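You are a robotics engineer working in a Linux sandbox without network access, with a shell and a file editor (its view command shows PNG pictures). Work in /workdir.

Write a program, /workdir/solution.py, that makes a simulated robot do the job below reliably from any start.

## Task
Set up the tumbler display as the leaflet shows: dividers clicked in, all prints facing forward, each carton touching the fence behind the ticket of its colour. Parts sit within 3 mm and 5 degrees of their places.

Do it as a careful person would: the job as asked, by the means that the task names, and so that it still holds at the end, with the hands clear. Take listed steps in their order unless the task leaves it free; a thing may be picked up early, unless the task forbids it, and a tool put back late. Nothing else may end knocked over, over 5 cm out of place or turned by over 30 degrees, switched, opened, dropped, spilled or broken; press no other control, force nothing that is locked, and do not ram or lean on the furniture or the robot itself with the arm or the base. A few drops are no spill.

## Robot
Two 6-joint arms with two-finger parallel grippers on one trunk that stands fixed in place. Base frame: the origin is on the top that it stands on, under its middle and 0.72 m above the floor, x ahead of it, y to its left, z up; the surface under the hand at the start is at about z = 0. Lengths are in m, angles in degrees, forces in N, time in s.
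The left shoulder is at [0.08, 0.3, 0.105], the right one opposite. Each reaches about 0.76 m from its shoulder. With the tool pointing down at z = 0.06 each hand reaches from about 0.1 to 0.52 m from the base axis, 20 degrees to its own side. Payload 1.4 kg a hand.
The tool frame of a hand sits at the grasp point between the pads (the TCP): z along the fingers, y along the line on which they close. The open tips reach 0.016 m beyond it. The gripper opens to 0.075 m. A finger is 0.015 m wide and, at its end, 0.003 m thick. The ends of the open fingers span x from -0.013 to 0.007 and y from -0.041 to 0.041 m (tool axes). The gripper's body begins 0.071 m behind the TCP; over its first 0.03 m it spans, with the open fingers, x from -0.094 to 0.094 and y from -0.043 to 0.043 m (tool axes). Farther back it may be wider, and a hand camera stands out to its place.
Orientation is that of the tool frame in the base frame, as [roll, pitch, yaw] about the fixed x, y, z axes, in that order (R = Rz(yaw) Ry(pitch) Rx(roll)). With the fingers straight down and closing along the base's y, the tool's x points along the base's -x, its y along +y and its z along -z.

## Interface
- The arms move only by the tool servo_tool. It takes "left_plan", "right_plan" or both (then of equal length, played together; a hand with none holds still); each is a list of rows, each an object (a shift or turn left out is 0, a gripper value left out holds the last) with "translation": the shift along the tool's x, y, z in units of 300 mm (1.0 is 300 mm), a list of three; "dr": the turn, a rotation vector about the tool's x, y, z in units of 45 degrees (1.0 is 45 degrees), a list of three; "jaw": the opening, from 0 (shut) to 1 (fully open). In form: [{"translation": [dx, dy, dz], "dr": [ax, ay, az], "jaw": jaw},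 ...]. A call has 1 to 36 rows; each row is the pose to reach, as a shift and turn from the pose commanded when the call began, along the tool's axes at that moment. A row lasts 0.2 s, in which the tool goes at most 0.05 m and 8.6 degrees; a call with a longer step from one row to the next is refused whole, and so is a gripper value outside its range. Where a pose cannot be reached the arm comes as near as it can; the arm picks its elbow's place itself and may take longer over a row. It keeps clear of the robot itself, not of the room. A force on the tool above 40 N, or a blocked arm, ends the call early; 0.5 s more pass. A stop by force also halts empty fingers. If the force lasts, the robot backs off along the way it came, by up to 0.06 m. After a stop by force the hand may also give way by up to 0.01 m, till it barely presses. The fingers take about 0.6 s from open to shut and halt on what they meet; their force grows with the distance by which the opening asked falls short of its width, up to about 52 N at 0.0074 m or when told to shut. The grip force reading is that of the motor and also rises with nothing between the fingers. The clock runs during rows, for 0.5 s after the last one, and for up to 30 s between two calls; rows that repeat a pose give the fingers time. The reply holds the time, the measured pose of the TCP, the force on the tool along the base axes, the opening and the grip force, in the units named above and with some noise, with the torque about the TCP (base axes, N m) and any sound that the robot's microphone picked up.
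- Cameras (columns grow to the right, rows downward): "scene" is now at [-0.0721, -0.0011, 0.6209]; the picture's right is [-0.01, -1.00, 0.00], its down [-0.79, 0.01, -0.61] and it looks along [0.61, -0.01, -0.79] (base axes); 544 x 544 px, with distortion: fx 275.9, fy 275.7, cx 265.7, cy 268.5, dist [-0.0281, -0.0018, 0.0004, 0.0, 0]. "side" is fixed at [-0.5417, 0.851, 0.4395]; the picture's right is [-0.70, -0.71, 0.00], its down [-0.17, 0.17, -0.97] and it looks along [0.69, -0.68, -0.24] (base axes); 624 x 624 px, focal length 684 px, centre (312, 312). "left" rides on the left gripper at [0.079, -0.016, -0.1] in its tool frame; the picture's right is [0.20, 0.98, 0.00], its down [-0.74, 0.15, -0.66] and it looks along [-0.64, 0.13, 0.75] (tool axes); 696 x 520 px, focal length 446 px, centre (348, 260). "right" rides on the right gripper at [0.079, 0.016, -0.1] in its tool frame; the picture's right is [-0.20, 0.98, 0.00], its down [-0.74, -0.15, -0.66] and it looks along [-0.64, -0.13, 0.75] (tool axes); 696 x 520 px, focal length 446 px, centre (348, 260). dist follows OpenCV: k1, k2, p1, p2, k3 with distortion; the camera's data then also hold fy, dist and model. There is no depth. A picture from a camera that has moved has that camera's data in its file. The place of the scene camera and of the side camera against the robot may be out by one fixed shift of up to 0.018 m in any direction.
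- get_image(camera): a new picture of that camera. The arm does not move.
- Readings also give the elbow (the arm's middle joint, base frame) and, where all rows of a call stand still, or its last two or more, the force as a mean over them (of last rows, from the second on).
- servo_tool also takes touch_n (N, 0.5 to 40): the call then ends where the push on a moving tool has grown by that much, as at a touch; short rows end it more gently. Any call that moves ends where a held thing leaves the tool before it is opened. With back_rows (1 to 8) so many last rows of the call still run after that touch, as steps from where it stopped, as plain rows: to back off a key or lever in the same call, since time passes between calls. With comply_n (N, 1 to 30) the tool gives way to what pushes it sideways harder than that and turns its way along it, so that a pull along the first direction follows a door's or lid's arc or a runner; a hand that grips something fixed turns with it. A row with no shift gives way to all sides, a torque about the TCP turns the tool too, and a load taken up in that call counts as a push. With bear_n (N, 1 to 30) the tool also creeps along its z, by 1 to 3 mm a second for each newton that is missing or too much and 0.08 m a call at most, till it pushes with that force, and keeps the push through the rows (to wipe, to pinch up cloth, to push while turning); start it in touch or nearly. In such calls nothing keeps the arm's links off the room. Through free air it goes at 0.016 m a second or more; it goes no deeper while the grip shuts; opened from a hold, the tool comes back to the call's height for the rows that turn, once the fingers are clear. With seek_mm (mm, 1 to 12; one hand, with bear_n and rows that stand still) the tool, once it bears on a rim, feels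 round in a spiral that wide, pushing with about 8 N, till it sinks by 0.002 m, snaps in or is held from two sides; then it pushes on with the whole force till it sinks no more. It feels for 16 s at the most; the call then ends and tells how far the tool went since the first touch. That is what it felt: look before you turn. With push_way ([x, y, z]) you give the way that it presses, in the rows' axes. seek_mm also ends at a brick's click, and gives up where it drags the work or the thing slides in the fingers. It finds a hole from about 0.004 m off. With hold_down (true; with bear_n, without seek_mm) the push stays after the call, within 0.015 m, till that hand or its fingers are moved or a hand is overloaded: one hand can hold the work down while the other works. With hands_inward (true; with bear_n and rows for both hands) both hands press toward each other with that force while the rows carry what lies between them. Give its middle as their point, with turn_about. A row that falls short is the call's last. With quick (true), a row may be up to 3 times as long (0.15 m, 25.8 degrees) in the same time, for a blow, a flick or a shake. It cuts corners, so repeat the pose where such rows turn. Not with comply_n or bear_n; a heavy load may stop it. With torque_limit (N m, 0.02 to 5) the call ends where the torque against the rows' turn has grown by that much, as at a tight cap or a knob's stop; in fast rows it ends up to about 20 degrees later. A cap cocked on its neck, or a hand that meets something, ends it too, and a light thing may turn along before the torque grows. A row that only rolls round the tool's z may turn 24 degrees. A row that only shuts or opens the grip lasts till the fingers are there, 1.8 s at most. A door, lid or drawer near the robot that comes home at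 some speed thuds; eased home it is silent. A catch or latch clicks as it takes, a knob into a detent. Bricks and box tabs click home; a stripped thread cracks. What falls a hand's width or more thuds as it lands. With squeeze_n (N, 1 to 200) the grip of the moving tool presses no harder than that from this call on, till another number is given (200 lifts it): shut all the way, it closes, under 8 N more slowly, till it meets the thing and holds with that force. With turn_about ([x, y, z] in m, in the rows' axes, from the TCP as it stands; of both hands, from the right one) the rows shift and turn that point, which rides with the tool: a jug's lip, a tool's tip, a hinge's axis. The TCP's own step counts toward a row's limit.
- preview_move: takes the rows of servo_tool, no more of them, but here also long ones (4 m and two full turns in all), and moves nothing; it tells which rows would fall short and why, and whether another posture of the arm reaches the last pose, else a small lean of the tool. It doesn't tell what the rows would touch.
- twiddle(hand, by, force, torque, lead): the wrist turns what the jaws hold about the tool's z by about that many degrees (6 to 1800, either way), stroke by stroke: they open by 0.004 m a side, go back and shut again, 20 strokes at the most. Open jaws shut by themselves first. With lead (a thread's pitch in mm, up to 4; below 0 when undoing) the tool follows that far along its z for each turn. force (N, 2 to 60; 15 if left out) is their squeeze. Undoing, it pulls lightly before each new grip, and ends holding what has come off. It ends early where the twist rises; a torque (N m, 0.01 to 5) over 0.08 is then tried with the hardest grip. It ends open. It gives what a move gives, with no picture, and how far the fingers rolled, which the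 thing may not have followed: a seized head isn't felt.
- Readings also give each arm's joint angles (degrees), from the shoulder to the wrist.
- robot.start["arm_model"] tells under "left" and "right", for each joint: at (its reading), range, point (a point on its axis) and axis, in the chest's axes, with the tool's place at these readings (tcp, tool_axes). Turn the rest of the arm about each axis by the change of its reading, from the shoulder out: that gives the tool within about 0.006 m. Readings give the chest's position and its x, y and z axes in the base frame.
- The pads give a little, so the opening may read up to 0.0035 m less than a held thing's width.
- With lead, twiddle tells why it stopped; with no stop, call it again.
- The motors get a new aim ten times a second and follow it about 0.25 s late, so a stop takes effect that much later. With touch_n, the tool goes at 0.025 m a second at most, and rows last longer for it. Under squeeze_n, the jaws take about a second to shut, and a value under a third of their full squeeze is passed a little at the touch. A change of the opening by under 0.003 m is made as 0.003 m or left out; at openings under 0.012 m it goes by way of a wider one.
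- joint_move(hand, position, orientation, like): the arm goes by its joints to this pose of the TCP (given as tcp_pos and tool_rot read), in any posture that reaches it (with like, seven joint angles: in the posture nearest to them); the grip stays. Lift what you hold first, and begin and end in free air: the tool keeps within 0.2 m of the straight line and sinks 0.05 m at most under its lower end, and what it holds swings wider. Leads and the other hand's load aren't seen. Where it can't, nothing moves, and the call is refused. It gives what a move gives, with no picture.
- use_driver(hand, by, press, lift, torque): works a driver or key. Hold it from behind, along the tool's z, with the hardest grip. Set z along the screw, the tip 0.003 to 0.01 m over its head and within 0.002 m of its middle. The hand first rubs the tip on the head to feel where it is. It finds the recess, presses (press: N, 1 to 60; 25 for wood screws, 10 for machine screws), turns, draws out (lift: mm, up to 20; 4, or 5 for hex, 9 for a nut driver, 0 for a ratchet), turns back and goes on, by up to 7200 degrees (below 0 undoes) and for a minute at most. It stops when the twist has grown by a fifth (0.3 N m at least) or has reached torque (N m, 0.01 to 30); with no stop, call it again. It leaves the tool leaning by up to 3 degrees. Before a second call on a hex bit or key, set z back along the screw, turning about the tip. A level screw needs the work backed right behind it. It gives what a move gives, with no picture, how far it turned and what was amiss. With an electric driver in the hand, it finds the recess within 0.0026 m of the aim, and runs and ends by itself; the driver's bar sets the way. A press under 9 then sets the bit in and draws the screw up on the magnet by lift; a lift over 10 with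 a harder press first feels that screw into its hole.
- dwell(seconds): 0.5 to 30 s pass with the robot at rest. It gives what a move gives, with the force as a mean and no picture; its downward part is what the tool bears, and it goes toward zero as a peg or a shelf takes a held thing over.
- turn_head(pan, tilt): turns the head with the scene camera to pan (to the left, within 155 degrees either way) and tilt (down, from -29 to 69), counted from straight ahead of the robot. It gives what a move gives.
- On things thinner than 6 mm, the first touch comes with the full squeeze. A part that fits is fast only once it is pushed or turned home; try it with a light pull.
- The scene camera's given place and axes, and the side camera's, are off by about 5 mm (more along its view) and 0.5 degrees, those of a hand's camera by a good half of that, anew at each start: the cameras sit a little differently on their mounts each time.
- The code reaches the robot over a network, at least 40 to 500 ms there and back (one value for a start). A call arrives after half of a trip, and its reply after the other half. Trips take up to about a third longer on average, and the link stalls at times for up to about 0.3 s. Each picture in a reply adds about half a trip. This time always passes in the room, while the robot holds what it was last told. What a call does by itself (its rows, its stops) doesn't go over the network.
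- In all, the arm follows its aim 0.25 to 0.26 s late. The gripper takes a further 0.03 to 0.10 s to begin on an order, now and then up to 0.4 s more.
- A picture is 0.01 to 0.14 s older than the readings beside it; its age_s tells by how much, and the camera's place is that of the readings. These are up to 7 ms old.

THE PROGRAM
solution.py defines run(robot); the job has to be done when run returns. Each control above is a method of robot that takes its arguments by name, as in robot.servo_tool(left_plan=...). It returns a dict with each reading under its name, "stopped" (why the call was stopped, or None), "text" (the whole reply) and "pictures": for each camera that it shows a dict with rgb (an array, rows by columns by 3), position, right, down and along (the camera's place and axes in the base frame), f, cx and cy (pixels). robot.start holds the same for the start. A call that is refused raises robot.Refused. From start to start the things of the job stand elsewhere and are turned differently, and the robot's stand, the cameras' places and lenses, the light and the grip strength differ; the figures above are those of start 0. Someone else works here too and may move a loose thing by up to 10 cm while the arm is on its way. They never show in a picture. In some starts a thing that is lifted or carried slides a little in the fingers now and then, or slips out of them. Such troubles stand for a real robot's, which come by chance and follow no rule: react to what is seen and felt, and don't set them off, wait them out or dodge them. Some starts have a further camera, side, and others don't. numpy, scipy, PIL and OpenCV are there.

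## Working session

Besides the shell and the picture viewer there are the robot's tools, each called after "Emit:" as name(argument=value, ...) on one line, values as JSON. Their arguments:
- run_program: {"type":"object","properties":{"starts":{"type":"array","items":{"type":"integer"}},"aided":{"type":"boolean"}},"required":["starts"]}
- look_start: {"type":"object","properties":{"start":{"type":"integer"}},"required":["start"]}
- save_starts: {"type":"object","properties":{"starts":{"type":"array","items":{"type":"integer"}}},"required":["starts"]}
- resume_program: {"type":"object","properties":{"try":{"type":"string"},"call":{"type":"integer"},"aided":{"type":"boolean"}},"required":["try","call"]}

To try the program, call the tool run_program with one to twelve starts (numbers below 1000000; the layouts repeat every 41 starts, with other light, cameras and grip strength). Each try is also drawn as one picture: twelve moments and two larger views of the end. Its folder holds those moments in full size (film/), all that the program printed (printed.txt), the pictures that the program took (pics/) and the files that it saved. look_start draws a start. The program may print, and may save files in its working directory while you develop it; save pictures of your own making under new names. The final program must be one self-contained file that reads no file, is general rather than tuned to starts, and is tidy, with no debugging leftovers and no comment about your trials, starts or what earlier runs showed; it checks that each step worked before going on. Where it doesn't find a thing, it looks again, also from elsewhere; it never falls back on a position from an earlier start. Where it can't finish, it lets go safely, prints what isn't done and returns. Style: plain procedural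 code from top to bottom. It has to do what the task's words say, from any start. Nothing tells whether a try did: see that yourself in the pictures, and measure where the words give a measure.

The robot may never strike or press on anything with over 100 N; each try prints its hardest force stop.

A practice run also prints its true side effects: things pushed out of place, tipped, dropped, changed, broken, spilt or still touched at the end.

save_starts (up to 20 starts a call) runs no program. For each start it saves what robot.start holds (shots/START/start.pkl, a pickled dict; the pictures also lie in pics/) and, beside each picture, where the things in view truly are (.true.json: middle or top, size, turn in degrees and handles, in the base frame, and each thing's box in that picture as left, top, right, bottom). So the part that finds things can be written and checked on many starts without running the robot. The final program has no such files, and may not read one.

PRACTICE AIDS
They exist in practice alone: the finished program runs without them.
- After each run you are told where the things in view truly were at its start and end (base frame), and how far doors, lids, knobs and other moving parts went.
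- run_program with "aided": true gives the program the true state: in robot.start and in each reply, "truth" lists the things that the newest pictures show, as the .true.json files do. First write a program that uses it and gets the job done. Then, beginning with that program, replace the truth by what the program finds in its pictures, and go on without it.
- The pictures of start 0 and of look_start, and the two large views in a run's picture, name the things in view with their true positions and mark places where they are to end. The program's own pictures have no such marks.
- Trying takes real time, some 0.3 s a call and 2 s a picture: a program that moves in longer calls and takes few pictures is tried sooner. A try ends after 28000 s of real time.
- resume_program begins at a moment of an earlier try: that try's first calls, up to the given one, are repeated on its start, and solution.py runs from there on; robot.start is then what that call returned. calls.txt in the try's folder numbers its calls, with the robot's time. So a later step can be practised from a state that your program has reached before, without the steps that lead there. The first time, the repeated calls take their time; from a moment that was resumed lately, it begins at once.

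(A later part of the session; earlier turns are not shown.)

```bash
cd /workdir; ls; ls src dev; wc -l src/*.py dev/*.py
```

```text
dev
pics
runs
shots
solution.py
src
start0
tab.py
dev:
all3.sh
an1.py
an10.py
an11.py
an12.py
an13.py
an14.py
an15.py
an16.py
an2.py
an20.py
an21.py
an22.py
an3.py
an4.py
an5.py
an6.py
an7.py
an8.py
an9.py
build.py
chk.py
dbg.py
ed.py
ex1.py
ex2.py
ex3.py
ex4.py
ex5.py
ex6.py
ex7.py
ex8.py
explib.py
f1.py
f2.py
fits.pkl
g1.py
g2.py
g3.py
kin.py
kin0.py
lg.py
load.py
mont.py
mv.py
plot.py
pr.sh
replay.py
rp.py
study.py
study2.py
t1.py
t2.py
t3.py
t4.py
t5.py
t6.py
t7.py
t8.py
top.py
views0.pkl

src:
a_geometry.py
b_shapes.py
c_vision.py
d_belief.py
e_motion.py
f_looking.py
g_grasps.py
h_parts.py
i_cartons.py
j_deck.py
k_steps.py
   180 src/a_geometry.py
    78 src/b_shapes.py
   182 src/c_vision.py
   147 src/d_belief.py
   186 src/e_motion.py
    51 src/f_looking.py
   115 src/g_grasps.py
   155 src/h_parts.py
    54 src/i_cartons.py
   169 src/j_deck.py
    23 src/k_steps.py
    15 dev/an1.py
    19 dev/an10.py
     5 dev/an11.py
    41 dev/an12.py
    25 dev/an13.py
    25 dev/an14.py
    18 dev/an15.py
    17 dev/an16.py
    14 dev/an2.py
    16 dev/an20.py
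    13 dev/an21.py
    10 dev/an22.py
    24 dev/an3.py
    34 dev/an4.py
    23 dev/an5.py
    11 dev/an6.py
     9 dev/an7.py
    31 dev/an8.py
    16 dev/an9.py
    10 dev/build.py
     4 dev/chk.py
    90 dev/dbg.py
     6 dev/ed.py
    25 dev/ex1.py
    34 dev/ex2.py
    28 dev/ex3.py
    27 dev/ex4.py
    68 dev/ex5.py
    78 dev/ex6.py
    22 dev/ex7.py
    21 dev/ex8.py
    44 dev/explib.py
    19 dev/f1.py
    58 dev/f2.py
    14 dev/g1.py
    75 dev/g2.py
    15 dev/g3.py
    51 dev/kin.py
    32 dev/kin0.py
     5 dev/lg.py
     5 dev/load.py
     8 dev/mont.py
     9 dev/mv.py
    16 dev/plot.py
    33 dev/replay.py
     8 dev/rp.py
    71 dev/study.py
    35 dev/study2.py
    23 dev/t1.py
    22 dev/t2.py
    19 dev/t3.py
     7 dev/t4.py
    12 dev/t5.py
    16 dev/t6.py
    15 dev/t7.py
     6 dev/t8.py
    14 dev/top.py
  2751 total
```

```bash
cd /workdir; cat src/a_geometry.py src/b_shapes.py
```

```text
import cv2
import numpy as np
from numpy.linalg import inv, norm
from scipy.ndimage import grey_erosion
from scipy.spatial.transform import Rotation

MM, DEG = 0.001, np.pi / 180
RANDOM = np.random.default_rng(1)

# ---------------------------------------------------------------- poses


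def turn(axis, angle):
    """The pose (or poses) turned about the x, y or z axis."""
    angle = np.asarray(angle, float)
    T = np.zeros(angle.shape + (4, 4))
    i, j = (axis + 1) % 3, (axis + 2) % 3
    T[..., axis, axis] = T[..., 3, 3] = 1
    T[..., i, i] = T[..., j, j] = np.cos(angle)
    T[..., j, i] = np.sin(angle)
    T[..., i, j] = -np.sin(angle)
    return T


def shift(x=0.0, y=0.0, z=0.0):
    p = np.stack(np.broadcast_arrays(x, y, z), -1)
    T = np.zeros(p.shape[:-1] + (4, 4)) + np.eye(4)
    T[..., :3, 3] = p
    return T


def place(x, y, yaw, z=0.0):
    return shift(x, y, z) @ turn(2, yaw)


def pose(R, p):
    T = np.eye(4)
    T[:3, :3], T[:3, 3] = Rotation.from_matrix(R).as_matrix(), p
    return T


def nudge(v):
    """The pose for a shift v[:3] and a rotation vector v[3:]."""
    T = shift(*v[:3])
    T[:3, :3] = Rotation.from_rotvec(v[3:]).as_matrix()
    return T


def twist(T):
    """The shift and the rotation vector of a pose."""
    return np.r_[T[:3, 3], Rotation.from_matrix(T[:3, :3]).as_rotvec()]


def carry(T, points):
    return points @ np.swapaxes(T[..., :3, :3], -1, -2) + T[..., None, :3, 3]


def yaw_of(T):
    return np.arctan2(T[..., 1, 0], T[..., 0, 0])


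def wrap(angle):
    return (angle + np.pi) % (2 * np.pi) - np.pi


# ---------------------------------------------------------------- the arms

HANDS = ('left', 'right')
SIDE = {'left': -1, 'right': 1}
BASE = {'left': np.array([0.06, 0.3, 0.105]), 'right': np.array([0.06, -0.3, 0.105])}
SHOULDER, UPPER, FORE, WRIST, BEND = 0.02, 0.264, 0.25224, 0.0745, 0.24005
TOOL = np.array([0.044, 0.0, 0.1657])
LOW = np.array([-148, -88, 22, -88, -80, -118]) * DEG
HIGH = np.array([148, 118, 175, 88, 80, 118]) * DEG
OPENING = 0.075


def joint_frames(hand, q):
    """The frame after each of the six joints, and then the tool."""
    q = np.moveaxis(np.asarray(q, float), -1, 0)
    frames = [shift(*BASE[hand]) @ turn(2, q[0])]
    frames.append(frames[-1] @ shift(SHOULDER) @ turn(1, q[1]))
    frames.append(frames[-1] @ shift(z=UPPER) @ turn(1, q[2] - BEND))
    frames.append(frames[-1] @ shift(z=FORE) @ turn(1, q[3] + BEND))
    frames.append(frames[-1] @ shift(z=WRIST) @ turn(0, q[4]))
    frames.append(frames[-1] @ turn(2, q[5]))
    return frames + [frames[-1] @ shift(*TOOL)]


def fk(hand, q):
    return joint_frames(hand, q)[6]


def ik(hand, T):
    """Joint angles for tool poses. A pose out of reach gives an elbow beyond its limit."""
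    R = T[..., :3, :3]
    w = T[..., :3, 3] - R @ TOOL - BASE[hand]
    pan = np.arctan2(w[..., 1], w[..., 0])
    M = turn(2, -pan)[..., :3, :3] @ R
    pitch = np.arctan2(M[..., 0, 2], M[..., 2, 2]) % (2 * np.pi)
    r = np.hypot(w[..., 0], w[..., 1]) - SHOULDER - WRIST * np.sin(pitch)
    z = w[..., 2] - WRIST * np.cos(pitch)
    elbow = np.arccos(np.clip((r * r + z * z - UPPER ** 2 - FORE ** 2) / (2 * UPPER * FORE), -1, 1))
    lift = np.arctan2(r, z) - np.arctan2(FORE * np.sin(elbow), UPPER + FORE * np.cos(elbow))
    return np.stack([pan, lift, elbow + BEND, pitch - lift - elbow - BEND,
                     -np.arcsin(np.clip(M[..., 1, 2], -1, 1)), np.arctan2(M[..., 1, 0], M[..., 1, 1])], -1)


def jacobian(hand, q):
    """Shift and turn of the tool, along the base axes, for a turn of each joint."""
    frames = joint_frames(hand, q)
    axes = np.stack([F[..., :3, k] for F, k in zip(frames, (2, 1, 1, 1, 0, 2))], -2)
    levers = frames[6][..., None, :3, 3] - np.stack([F[..., :3, 3] for F in frames[:6]], -2)
    return np.swapaxes(np.concatenate([np.cross(axes, levers), axes], -1), -1, -2)


def angles_near(hand, T, q):
    """The joint angles for the tool pose T that lie next to q."""
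    weight = np.repeat([1, 0.1], 3)
    for _ in range(2):
        now = fk(hand, q)
        miss = np.r_[T[:3, 3] - now[:3, 3], twist(T @ inv(now))[3:]] * weight
        J = jacobian(hand, q) * weight[:, None]
        q = q + np.linalg.solve(J.T @ J + 1e-5 * np.eye(6), J.T @ miss)
    return q


def slack(q):
    """Degrees that are left to the nearest joint limit."""
    return np.minimum(q - LOW, HIGH - q).min(-1) / DEG


def camera_mount(hand):
    s = SIDE[hand]
    R = [[-0.2029 * s, -0.7386, -0.6429], [0.9792, -0.153 * s, -0.1332 * s], [0, -0.6565, 0.7543]]
    return pose(R, (0.0787, 0.01625 * s, -0.1))


# Balls (x, y, z, radius in mm) that cover the links, by the frame that they ride in.
LINK_BALLS = {1: [(0, 0, 70, 48), (0, 0, 130, 48), (0, 0, 190, 48), (0, 0, 264, 62)],
              2: [(-40, 0, 50, 50), (-32, 0, 105, 40), (-22, 0, 155, 40), (-11, 0, 205, 40), (0, 0, 252, 48)],
              3: [(-50, 0, 74, 38), (-72, 0, 74, 36), (-45, 0, 30, 30)]}
FINGER_BALLS = [(1, 0, 11, 5), (1, 1, 0, 6), (-8, 1, 0, 5), (0, 2, -15, 8), (-16, 2, -15, 8), (-3, 6, -32, 11),
                (-27, 6, -32, 11), (-6, 11, -52, 14), (-30, 11, -52, 14), (-48, 11, -55, 14)]
FINGERS = 2 * len(FINGER_BALLS)


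def hand_balls(hand, width):
    s = SIDE[hand]
    balls = [(x, k * (y + width / 2 / MM), z, r) for x, y, z, r in FINGER_BALLS for k in (-1, 1)]
    balls += [(x, y, -81, 21) for x in (-11, -44, -77) for y in (-28, 0, 28)]
    balls += [(-85, y, -80, 12) for y in (-35, -12, 12, 35)] + [(-44, 0, z, 32) for z in (-115, -145, -175, -195)]
    balls += [(88, 18 * s, -113, 21), (58, 14 * s, -117, 12), (34, 10 * s, -119, 12), (8, 6 * s, -120, 12)]
    return np.array(balls) * MM


def arm_balls(hand, q, at_tool):
    """Centres and radii of the balls of a whole arm, with the given ones at its tool."""
    frames = joint_frames(hand, q)
    parts = [(frames[k], np.array(b) * MM) for k, b in LINK_BALLS.items()] + [(frames[6], at_tool)]
    return np.concatenate([carry(T, b[:, :3]) for T, b in parts], -2), np.concatenate([b[:, 3] for _, b in parts])


def box(T, size, at=(0, 0, 0)):
    """A box of a size in mm that stands on the point `at` (mm) of the frame T."""
    half = np.array(size) * MM / 2
    return inv(T @ shift(*np.array(at) * MM) @ shift(z=half[2])), half


def gap(centres, radii, boxes):
    """The least distance between each set of balls and the boxes."""
    points = np.ascontiguousarray(centres.reshape(-1, 3).T, np.float32)
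    least = np.ones(points.shape[1], np.float32)
    for to_box, half in boxes:
        to_box = to_box.astype(np.float32)
        d = np.abs(to_box[:3, :3] @ points + to_box[:3, 3:]) - half[:, None].astype(np.float32)
        out = np.maximum(d, 0)
        least = np.minimum(least, np.sqrt((out * out).sum(0)) + np.minimum(d.max(0), 0))
    return (least.reshape(centres.shape[:-1]) - radii).min(-1)

# ---------------------------------------------------------------- shapes of the things
# In mm, in a frame at the middle of a thing's foot: x along it, z up, its front toward -y.

SIZE = {'deck': (250, 172, 18), 'header': (210, 4, 190), 'divider': (108, 4, 56), 'fence': (210, 3, 36),
        'ticket': (48, 3, 38), 'carton': (56, 56, 125)}
RIDGE = ((224, 12, 38), (0, 72, 0))
# Slots in the deck: middle, length along x and y, and height of the rim.
DECK_SLOTS = ([(0, 72, 211.4, 5.2, 38), (0, -52, 211.6, 4.2, 18)]
              + [(x, 8, 5.2, 81.2, 18) for x in (-99, -33, 33, 99)] + [(x, -75, 49.3, 4.2, 18) for x in (-66, 0, 66)])


def ring(x, y, length, width, z):
    corners = [(x + a * length / 2, y + b * width / 2, z) for a, b in ((-1, -1), (1, -1), (1, 1), (-1, 1))]
    return [(corners[i - 1], corners[i]) for i in range(4)]


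def box_edges(size, at=(0, 0, 0)):
    low, high = ring(at[0], at[1], *size[:2], at[2]), ring(at[0], at[1], *size[:2], at[2] + size[2])
    return low + high + [(a[0], b[0]) for a, b in zip(low, high)]


def shape(edges, blocks, step=4, darks=()):
    """Points along the edges with their directions, and the solid blocks.
    A dark edge has a dark hollow to its left, seen from above."""
    points, ways, dark = [], [], []
    for k, (a, b) in enumerate(np.array(list(edges) + list(darks), float)):
        n = max(1, int(norm(b - a) / step))
        points += [a + (b - a) * (i + 0.5) / n for i in range(n)]
        ways += [(b - a) / norm(b - a)] * n
        dark += [k >= len(edges)] * n
    return {'points': np.array(points) * MM, 'ways': np.array(ways), 'dark': np.array(dark), 'blocks': blocks}


def plate(size, radius=0, tab=None):
    """An upright plate with round upper corners, which may stand on a tab (length, height)."""
    length, thick, height = size
    foot, low = tab or (length, 0)
    half = [(0, 0), (foot / 2, 0), (foot / 2, low), (length / 2, low)]
    half += [(length / 2 - radius * (1 - np.cos(a)), height - radius * (1 - np.sin(a))) for a in np.arange(4) * 30 * DEG]
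    half.append((0, height))
    lines = [(a, b) for a, b in zip(half, half[1:]) if a != b]
    edges = [((k * a[0], y, a[1]), (k * b[0], y, b[1])) for a, b in lines for k in (-1, 1) for y in (-thick / 2, thick / 2)]
    corners = {half[1], half[3], half[-2]} - ({half[-2]} if radius else set())
    edges += [((k * x, -thick / 2, z), (k * x, thick / 2, z)) for x, z in corners for k in (-1, 1)]
    blocks = [((min(foot, length - 2 * radius), thick, height), (0, 0, 0)),
              ((length, thick, height - low - radius), (0, 0, low))]
    return shape(edges, blocks[:2 if radius else 1], 2 + length / 100)


def joined(parts):
    """One shape for several, each at its pose."""
    return {'points': np.vstack([carry(T, part['points']) for part, T in parts]),
            'ways': np.vstack([part['ways'] @ T[:3, :3].T for part, T in parts]),
            'dark': np.concatenate([part['dark'] for part, _ in parts])}


def block(size, at=(0, 0, 0)):
    return shape(box_edges(size, at), [(size, at)], 3)


SHAPES = {
    'deck': shape(box_edges(SIZE['deck']) + box_edges((224, 12, 20), (0, 72, 18)) + [((-125, -64, 18), (125, -64, 18))],
                  [(SIZE['deck'], (0, 0, 0)), RIDGE], 5, sum((ring(*slot) for slot in DECK_SLOTS), [])),
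    'header': plate(SIZE['header']),
    'divider': plate(SIZE['divider'], 11.5, (80, 10)),
    'fence': plate(SIZE['fence'], 5),
    'ticket': plate(SIZE['ticket']),
    'carton': block(SIZE['carton']),
    'header rack': block((227, 71, 21), (0, -22.5, 0)),
    'divider rack': block((100, 150, 15.5)),
    'ticket rack': block((192, 26, 15)),
    'leaflet': block((420, 3, 306)),
}

# Room that the arms stay out of: what stands behind the header's rack and behind the leaflet isn't known.
KEEP_OUT = {'header rack': [((700, 400, 150), (-100, 320, 0))], 'leaflet': [((420, 250, 306), (0, 125, 0))]}
LEAFLET_LEAN = turn(0, -30 * DEG)
```

```bash
cd /workdir; cat src/c_vision.py src/d_belief.py
```

```text
# ---------------------------------------------------------------- fitting shapes to pictures

WAYS = 8
FINGER_PARTS = [[(5, 0, 16), (6.3, 3, 16), (-7, 0, 16), (-7, 3, 16), (6.3, 7.5, -11), (6.3, 0, -11), (-29, 0, -11)],
                [(6.3, 7.5, -11), (6.3, 0, -11), (-29, 0, -11), (6.5, 29, -62), (6.5, 0, -62), (-70, 0, -62)]]


def make_view(picture):
    """Prepares a picture: straightened, with the distance to the nearest edge of each direction
    and with the depth up to which each pixel has a free view."""
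    rgb = np.ascontiguousarray(picture['rgb'], np.uint8)
    K = np.array([[picture['f'], 0, picture['cx']], [0, picture.get('fy', picture['f']), picture['cy']], [0, 0, 1]])
    clear = np.zeros(rgb.shape[:2], np.uint8)
    clear[4:-4, 4:-4] = 1
    if picture.get('dist') is not None:
        rgb, clear = (cv2.undistort(a, K, np.array(picture['dist'], float)) for a in (rgb, clear))
    smooth = cv2.GaussianBlur(rgb.astype(np.float32), (0, 0), 0.8)
    tone = np.sqrt(smooth + 12) * 0.2
    gx, gy = cv2.Sobel(tone, -1, 1, 0) / 4, cv2.Sobel(tone, -1, 0, 1) / 4
    best = (gx * gx + gy * gy).argmax(2)[..., None]
    gx, gy = (np.take_along_axis(g, best, 2)[..., 0] for g in (gx, gy))
    weak = max(0.03, 3.5 * np.median(np.hypot(gx, gy)))
    edge = cv2.Canny((gx * 4000).astype(np.int16), (gy * 4000).astype(np.int16), weak * 4000, weak * 6500,
                     L2gradient=True) > 0
    way = np.arctan2(gy, gx) * WAYS / np.pi
    far = [cv2.distanceTransform((~(edge & (np.abs((way - k + WAYS / 2) % WAYS - WAYS / 2) < 0.85))).astype(np.uint8),
                                 cv2.DIST_L2, 3) for k in range(WAYS)]
    T = pose(np.c_[picture['right'], picture['down'], picture['along']], picture['position'])
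    return {'rgb': smooth, 'tone': tone, 'far': np.stack(far), 'weak': weak, 'K': K, 'T': T,
            'free': clear * np.float32(9)}


def project(view, points):
    """Pixels of points that are given in the camera's frame."""
    return points[..., :2] / np.maximum(points[..., 2:], 0.005) * np.diag(view['K'])[:2] + view['K'][:2, 2]


def pixel(image, uv):
    """The image's values at these pixels; the border stands for what lies outside."""
    u = np.clip(np.rint(uv[..., 0]), 0, image.shape[1] - 1).astype(int)
    v = np.clip(np.rint(uv[..., 1]), 0, image.shape[0] - 1).astype(int)
    return image[v, u]


def mask_fingers(view, mount, width):
    mask = np.zeros(view['free'].shape, np.uint8)
    for part in FINGER_PARTS:
        for side in (-1, 1):
            corners = (np.array(part) * MM + (0, width / 2, 0)) * (1, side, 1)
            cv2.fillConvexPoly(mask, cv2.convexHull(project(view, carry(inv(mount), corners)).astype(np.int32)), 1)
    mask[455:] = 1
    view['free'][cv2.dilate(mask, np.ones((9, 9))) > 0] = 0


def mask_balls(view, centres, radii):
    """Marks what lies behind these balls (in the camera's frame) as hidden."""
    depth = np.full_like(view['free'], 9)
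    for k in np.argsort(-centres[:, 2]):
        if centres[k, 2] > 0.5 * norm(centres[k]):
            size = view['K'][0, 0] * (radii[k] + 0.004) * norm(centres[k]) / centres[k, 2] ** 2
            cv2.circle(depth, project(view, centres[k]).astype(int).tolist(), int(size) + 1, centres[k, 2], -1)
    view['free'] = np.minimum(view['free'], depth)


def hidden(points, eye, boxes):
    """Which of the points the boxes hide from the eye."""
    out = np.zeros(len(points), bool)
    for to_box, half in boxes:
        p = carry(to_box, points)
        ray = carry(to_box, eye[None]) - p + 1e-12
        a, b = (0.0001 - half - p) / ray, (half - 0.0001 - p) / ray
        enter, leave = np.minimum(a, b).max(1), np.maximum(a, b).min(1)
        out |= (enter < leave) & (leave > 0) & (enter < 1)
    return out


def small_moves(v):
    """Poses for many shifts v[:, :3] and rotation vectors v[:, 3:]."""
    T = shift(*v[:, :3].T)
    T[:, :3, :3] = Rotation.from_rotvec(v[:, 3:]).as_matrix()
    return T


def in_sight(view, model, T, boxes):
    """The model's points that the camera can see with the thing at T, in its frame: which, where, and normals."""
    points = carry(T, model['points'])
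    uv = project(view, points)
    along = project(view, points + model['ways'] @ T[:3, :3].T * MM) - uv
    normals = along[:, ::-1] * (1, -1) / (norm(along, axis=1)[:, None] + 1e-9)
    seen = (points[:, 2] > 0.02) & (points[:, 2] < pixel(view['free'], uv))
    seen &= norm(along, axis=1) * points[:, 2] > 0.135 * MM * view['K'][0, 0]
    seen[seen] = ~hidden(model['points'][seen], inv(T)[:3, 3], boxes)
    return np.flatnonzero(seen), uv[seen], normals[seen]


def edge_offsets(view, uv, normals, dark, reach):
    """How far along its normal each point lies from an edge in the picture, and whether there is one."""
    steps = np.arange(-reach - 1.5, reach + 1.6, 0.5)
    at = (uv[:, None] + steps[:, None] * normals[:, None]).astype(np.float32)
    side = (normals[:, None, ::-1] * (1.2, -1.2)).astype(np.float32)
    line = sum(cv2.remap(view['tone'], at + k * side, None, cv2.INTER_LINEAR, borderMode=cv2.BORDER_REPLICATE)
               for k in (-1, 0, 1)) / 3
    change = line[:, 4:] - line[:, :-4]
    strength = np.where(dark[:, None], -change.mean(2), np.sqrt((change ** 2).mean(2)))
    steps, mid = steps[3:-3], strength[:, 1:-1]
    peak = (mid >= strength[:, :-2]) & (mid > strength[:, 2:]) & (mid > 0.6 * view['weak'])
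    k = (peak * np.sqrt(np.abs(mid)) * np.exp(-(steps / reach) ** 2)).argmax(1)
    rows = np.arange(len(k))
    a, b, c = strength[rows, k], strength[rows, k + 1], strength[rows, k + 2]
    return steps[k] + np.clip(0.25 * (a - c) / (a - 2 * b + c - 1e-9), -0.5, 0.5), peak[rows, k]


def refine(view, model, T, spread, z, boxes):
    """Draws the model onto the edges near it. The pose is T moved by spread @ z, with z of unit variance."""
    info, share, count = np.eye(len(z)), 0.0, 0
    for reach in (5, 3.5, 2.5, 2):
        now = T @ nudge(spread @ z)
        k, uv, normals = in_sight(view, model, now, boxes)
        if len(k) < 8:
            return z, info, 0.0, 0
        offsets, found = edge_offsets(view, uv, normals, model['dark'][k], reach)
        tries = T @ small_moves((z + 0.001 * np.eye(len(z))) @ spread.T)
        J = ((project(view, carry(tries, model['points'][k])) - uv) * normals).sum(2).T / 0.001
        step = np.zeros(len(z))
        for _ in range(4):
            miss = offsets - J @ step
            weight = found / (1 + (miss * 4 / reach) ** 2) / (1 + len(k) / 150)
            info = np.eye(len(z)) + J.T @ (J * weight[:, None])
            step = np.linalg.solve(info, J.T @ (weight * offsets) - z)
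        z = z + step
        share, count = np.mean(found * np.exp(-(offsets - J @ step) ** 2 / 2)), len(k)
    return z, info, share, count


def fit(view, model, T, spread, boxes):
    """Finds a thing near the pose T in the camera's frame; the columns of spread are its likely errors.
    The boxes, in the thing's frame, may hide it. Gives z, its information, the share of the
    edge points that were found and their number."""
    n = spread.shape[1]
    k, uv, normals = in_sight(view, model, T, boxes)
    if len(k) < 8:
        return np.zeros(n), np.eye(n), 0.0, 0
    some = RANDOM.permutation(len(k))[:160]
    points = model['points'][k[some]].astype(np.float32)
    ways = np.rint(np.arctan2(normals[some, 1], normals[some, 0]) * WAYS / np.pi).astype(int) % WAYS
    J = (project(view, carry(T @ small_moves(0.01 * spread.T), points)) - uv[some]).reshape(n, -1) / 0.01
    sizes, axes = np.linalg.eigh(J @ J.T / len(some))
    sizes = np.sqrt(np.maximum(sizes, 1e-9))
    axes, sizes = axes[:, sizes > 0.5], sizes[sizes > 0.5]
    rows, columns = view['free'].shape
    far = np.where(view['free'] > carry(T, points)[:, 2].mean(), view['far'], -1).reshape(-1, columns)
    Z, blur = np.zeros((1, len(sizes))), max(sizes.max(initial=0), 2.0)
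    scatter, many = np.full(len(sizes), 1.3), 3000 if blur > 8 else 600
    while blur > 2:
        blur = max(min(blur * 0.5, 16), 2)
        Z = np.vstack([Z, Z[RANDOM.integers(len(Z), size=many)] + RANDOM.normal(size=(many, len(sizes))) * scatter])
        at = project(view, carry((T @ small_moves(Z @ (spread @ axes).T)).astype(np.float32), points))
        at[..., 1] = np.clip(at[..., 1], 0, rows - 1) + ways * rows
        distance = pixel(far, at)
        score = np.where(distance < 0, 0.3, np.maximum(0, 1 - distance / (2 * blur))).mean(1) - 0.003 * (Z * Z).sum(1)
        order = np.argsort(-score)[:300]
        kept = []
        for i in order:
            if len(kept) < 12 and all(norm((Z[i] - Z[j]) * sizes) > blur for j in kept):
                kept.append(i)
        Z, scatter, many = Z[kept], np.minimum(0.55 * blur / sizes, 0.7), 1200
    fits = [refine(view, model, T, spread, axes @ z, boxes) for z in Z[:4]]
    return max(fits, key=lambda f: f[2] * min(1, f[3] / len(k)) ** 0.5 - 0.003 * f[0] @ f[0])


def finger_shape(hand, width):
    """The edges of the two fingers that stand out against the room in the hand's camera, in the tool's frame."""
    edges = []
    for side in (-1, 1):
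        lines = [((6.1, 3.4, 12.5), (6.3, 7, -8)), ((6.3, 8.9, -14.5), (6.5, 19, -39))]
        if side * SIDE[hand] * 0.01625 < width / 2 - 0.004:
            lines += [((2.8, 0, 16.1), (-4.9, 0, 16)), ((-9.7, 0.1, 12.5), (-38.9, 1.1, -23.2))]
        for k, line in enumerate(lines):
            line = (np.array(line) + (0, width / 2 / MM, 0)) * (1, side, 1)
            edges.append(line[::side if k > 1 else -side])
    return shape([], [], 1.5, edges)

# ---------------------------------------------------------------- what is known of the room
# A Kalman filter holds the errors of the arms' joints and the poses of the cameras and the things.
# Each thing rides on another ('on'): on the table (None), a rack, the deck or a hand.

THINGS = {}
ARMS = {}
WORLD = {'robot': None, 'errors': np.zeros((0, 0))}
JOINT_ERRORS = np.array([0.8, 0.7, 1.2, 1.6, 1.4, 2.6]) * DEG
JOINT_DRIFT = np.array([0.2, 0.2, 0.25, 0.35, 0.35, 0.35]) * DEG
TOOL_DRIFT = 3.5 * MM
# Mass (kg) and its middle for the links, by the frame that they ride in; how far each joint bends for a N m.
MASSES = {1: (1.5, (0, 0, 0.13)), 2: (1.0, (-0.02, 0, 0.13)), 3: (0.45, (-0.04, 0, 0.04)), 5: (0.9, (0, 0, 0.05))}
FLEX = np.array([0.05, 0.06, 0.2, 0.3, 0.5, 0.5]) * DEG


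def new_slot():
    WORLD['errors'] = np.pad(WORLD['errors'], (0, 6))
    return slice(len(WORLD['errors']) - 6, len(WORLD['errors']))


def doubt(name, sizes):
    """Adds to the uncertainty of a thing: mm along and degrees about its own axes."""
    slot = THINGS[name]['slot']
    WORLD['errors'][slot, slot] += np.diag((np.array(sizes) * np.repeat([MM, DEG], 3)) ** 2)


def set_thing(name, on, at, sizes, **more):
    """Puts a thing at a pose on another, with this uncertainty."""
    if name not in THINGS:
        THINGS[name] = {'slot': new_slot(), 'shape': None, 'kind': None}
    THINGS[name].update(on=on, at=at, **more)
    WORLD['errors'][THINGS[name]['slot']] = WORLD['errors'][:, THINGS[name]['slot']] = 0
    doubt(name, sizes)


def move_to(name, on, sizes):
    """Lets a thing ride on another from now on."""
    set_thing(name, on, inv(pose_of(on)) @ pose_of(name), sizes)


def displace(name, v, sizes):
    """Allows for a thing having been moved by about v, along and about its own axes."""
    THINGS[name]['at'] = THINGS[name]['at'] @ nudge(v)
    doubt(name, sizes)


def sag(hand, q):
    """How far the joints bend, unseen by their motors, under the arm's weight."""
    frames, J = joint_frames(hand, q), jacobian(hand, q)
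    torque = np.zeros(np.shape(q))
    for k, (mass, middle) in MASSES.items():
        lever = carry(frames[k], np.array([middle])) - frames[6][..., None, :3, 3]
        rise = J[..., 2, :] + J[..., 3, :] * lever[..., 1] - J[..., 4, :] * lever[..., 0]
        torque -= 9.81 * mass * rise * (np.arange(6) <= k)
    return FLEX * torque


def true_angles(hand):
    return ARMS[hand]['q'] + ARMS[hand]['bias'] + sag(hand, ARMS[hand]['q'])


def motor_angles(hand, q):
    return q - ARMS[hand]['bias'] - sag(hand, q)


def pose_of(name):
    if name is None:
        return np.eye(4)
    if name in HANDS:
        return fk(name, true_angles(name))
    return pose_of(THINGS[name]['on']) @ THINGS[name]['at']


def outward(T):
    """Turns small shifts and turns in the frame T into those of the outer frame."""
    R = T[:3, :3]
    return np.block([[R, np.cross(T[:3, 3], R.T).T], [np.zeros((3, 3)), R]])


def errors_of(name):
    """How each error in the filter shifts and turns a thing, in the base frame."""
    if name is None:
        return np.zeros((6, len(WORLD['errors'])))
    if name in HANDS:
        A = errors_of(None)
        A[:, ARMS[name]['slot']] = outward(shift(*pose_of(name)[:3, 3])) @ jacobian(name, true_angles(name))
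        return A
    A = errors_of(THINGS[name]['on'])
    A[:, THINGS[name]['slot']] = outward(pose_of(name))
    return A


def doubt_between(name, on, T):
    """The covariance of a thing's pose against another, as shifts and turns in the frame T."""
    A = outward(inv(T)) @ (errors_of(name) - errors_of(on))
    return A @ WORLD['errors'] @ A.T


def boxes_of(names):
    return [box(pose_of(name), *part) for name in names if THINGS[name]['shape']
            for part in THINGS[name]['shape']['blocks']]


def locate(view, name):
    """Looks for a thing in a view, near where it should be, and learns from it. Tells whether it is there."""
    camera, P, here = view['camera'], WORLD['errors'], pose_of(name)
    T = inv(pose_of(camera)) @ here
    A = outward(inv(here)) @ (errors_of(name) - errors_of(camera))
    spread = np.linalg.cholesky(A @ P @ A.T + np.diag(np.repeat([0.05 * MM, 0.03 * DEG], 3) ** 2))
    boxes = [(to_box @ here, half) for to_box, half in boxes_of(THINGS)]
    model = joined([(THINGS[name]['shape'], np.eye(4))] + [(part['shape'], part['at']) for part in THINGS.values()
                                                         if part['on'] == name and name != 'deck'])
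    z, info, share, seen = fit(view, model, T, spread, boxes)
    found = (share - 0.45) * seen ** 0.5 >= 1.6 and seen >= 18 and z @ z < 40
    DEV.located(view, name, model, T, T @ nudge(spread @ z), boxes, share, seen, z, found)  #D
    if found:
        gain = P @ A.T @ inv(spread).T
        for _ in range(2):
            left = twist(inv(T) @ (T @ nudge(spread @ z))) - twist(inv(T) @ inv(pose_of(camera)) @ pose_of(name))
            change = gain @ np.linalg.solve(spread, left)
            for thing in THINGS.values():
                thing['at'] = thing['at'] @ nudge(change[thing['slot']])
            for arm in ARMS.values():
                arm['bias'] = arm['bias'] + change[arm['slot']]
        WORLD['errors'] = P - gain @ (np.eye(6) - inv(info)) @ gain.T
    return found


def take_view(eye):
    """A picture from the scene camera or from a hand's. The joints' errors drift as an arm moves."""
    view = make_view(WORLD['robot'].get_image(camera=eye)['pictures'][eye])
    view['camera'], view['bare'] = eye + ' camera', view['free'].copy()
    if eye in HANDS:
        ARMS[eye]['q'] = angles_near(eye, view['T'] @ inv(camera_mount(eye)), ARMS[eye]['q'])
        mask_fingers(view, THINGS[view['camera']]['at'], ARMS[eye]['width'])
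    else:
        THINGS['head']['at'] = view['T']
    for hand, arm in ARMS.items():
        moved = norm(arm['q'] - arm['seen']) / DEG
        J = jacobian(hand, arm['q'])
        spread = np.c_[np.diag(JOINT_DRIFT), np.linalg.solve(J.T @ J + 1e-4 * np.eye(6), J[:3].T) * TOOL_DRIFT * min(1, moved / 30)]
        WORLD['errors'][arm['slot'], arm['slot']] += spread @ spread.T * (0.15 * (moved > 0.2) + min(1, moved / 30))
        arm['seen'] = arm['q']
        if hand != eye:
            centres, radii = arm_balls(hand, true_angles(hand), hand_balls(hand, arm['width']))
            mask_balls(view, carry(inv(pose_of(view['camera'])), centres), radii)
    return view
```

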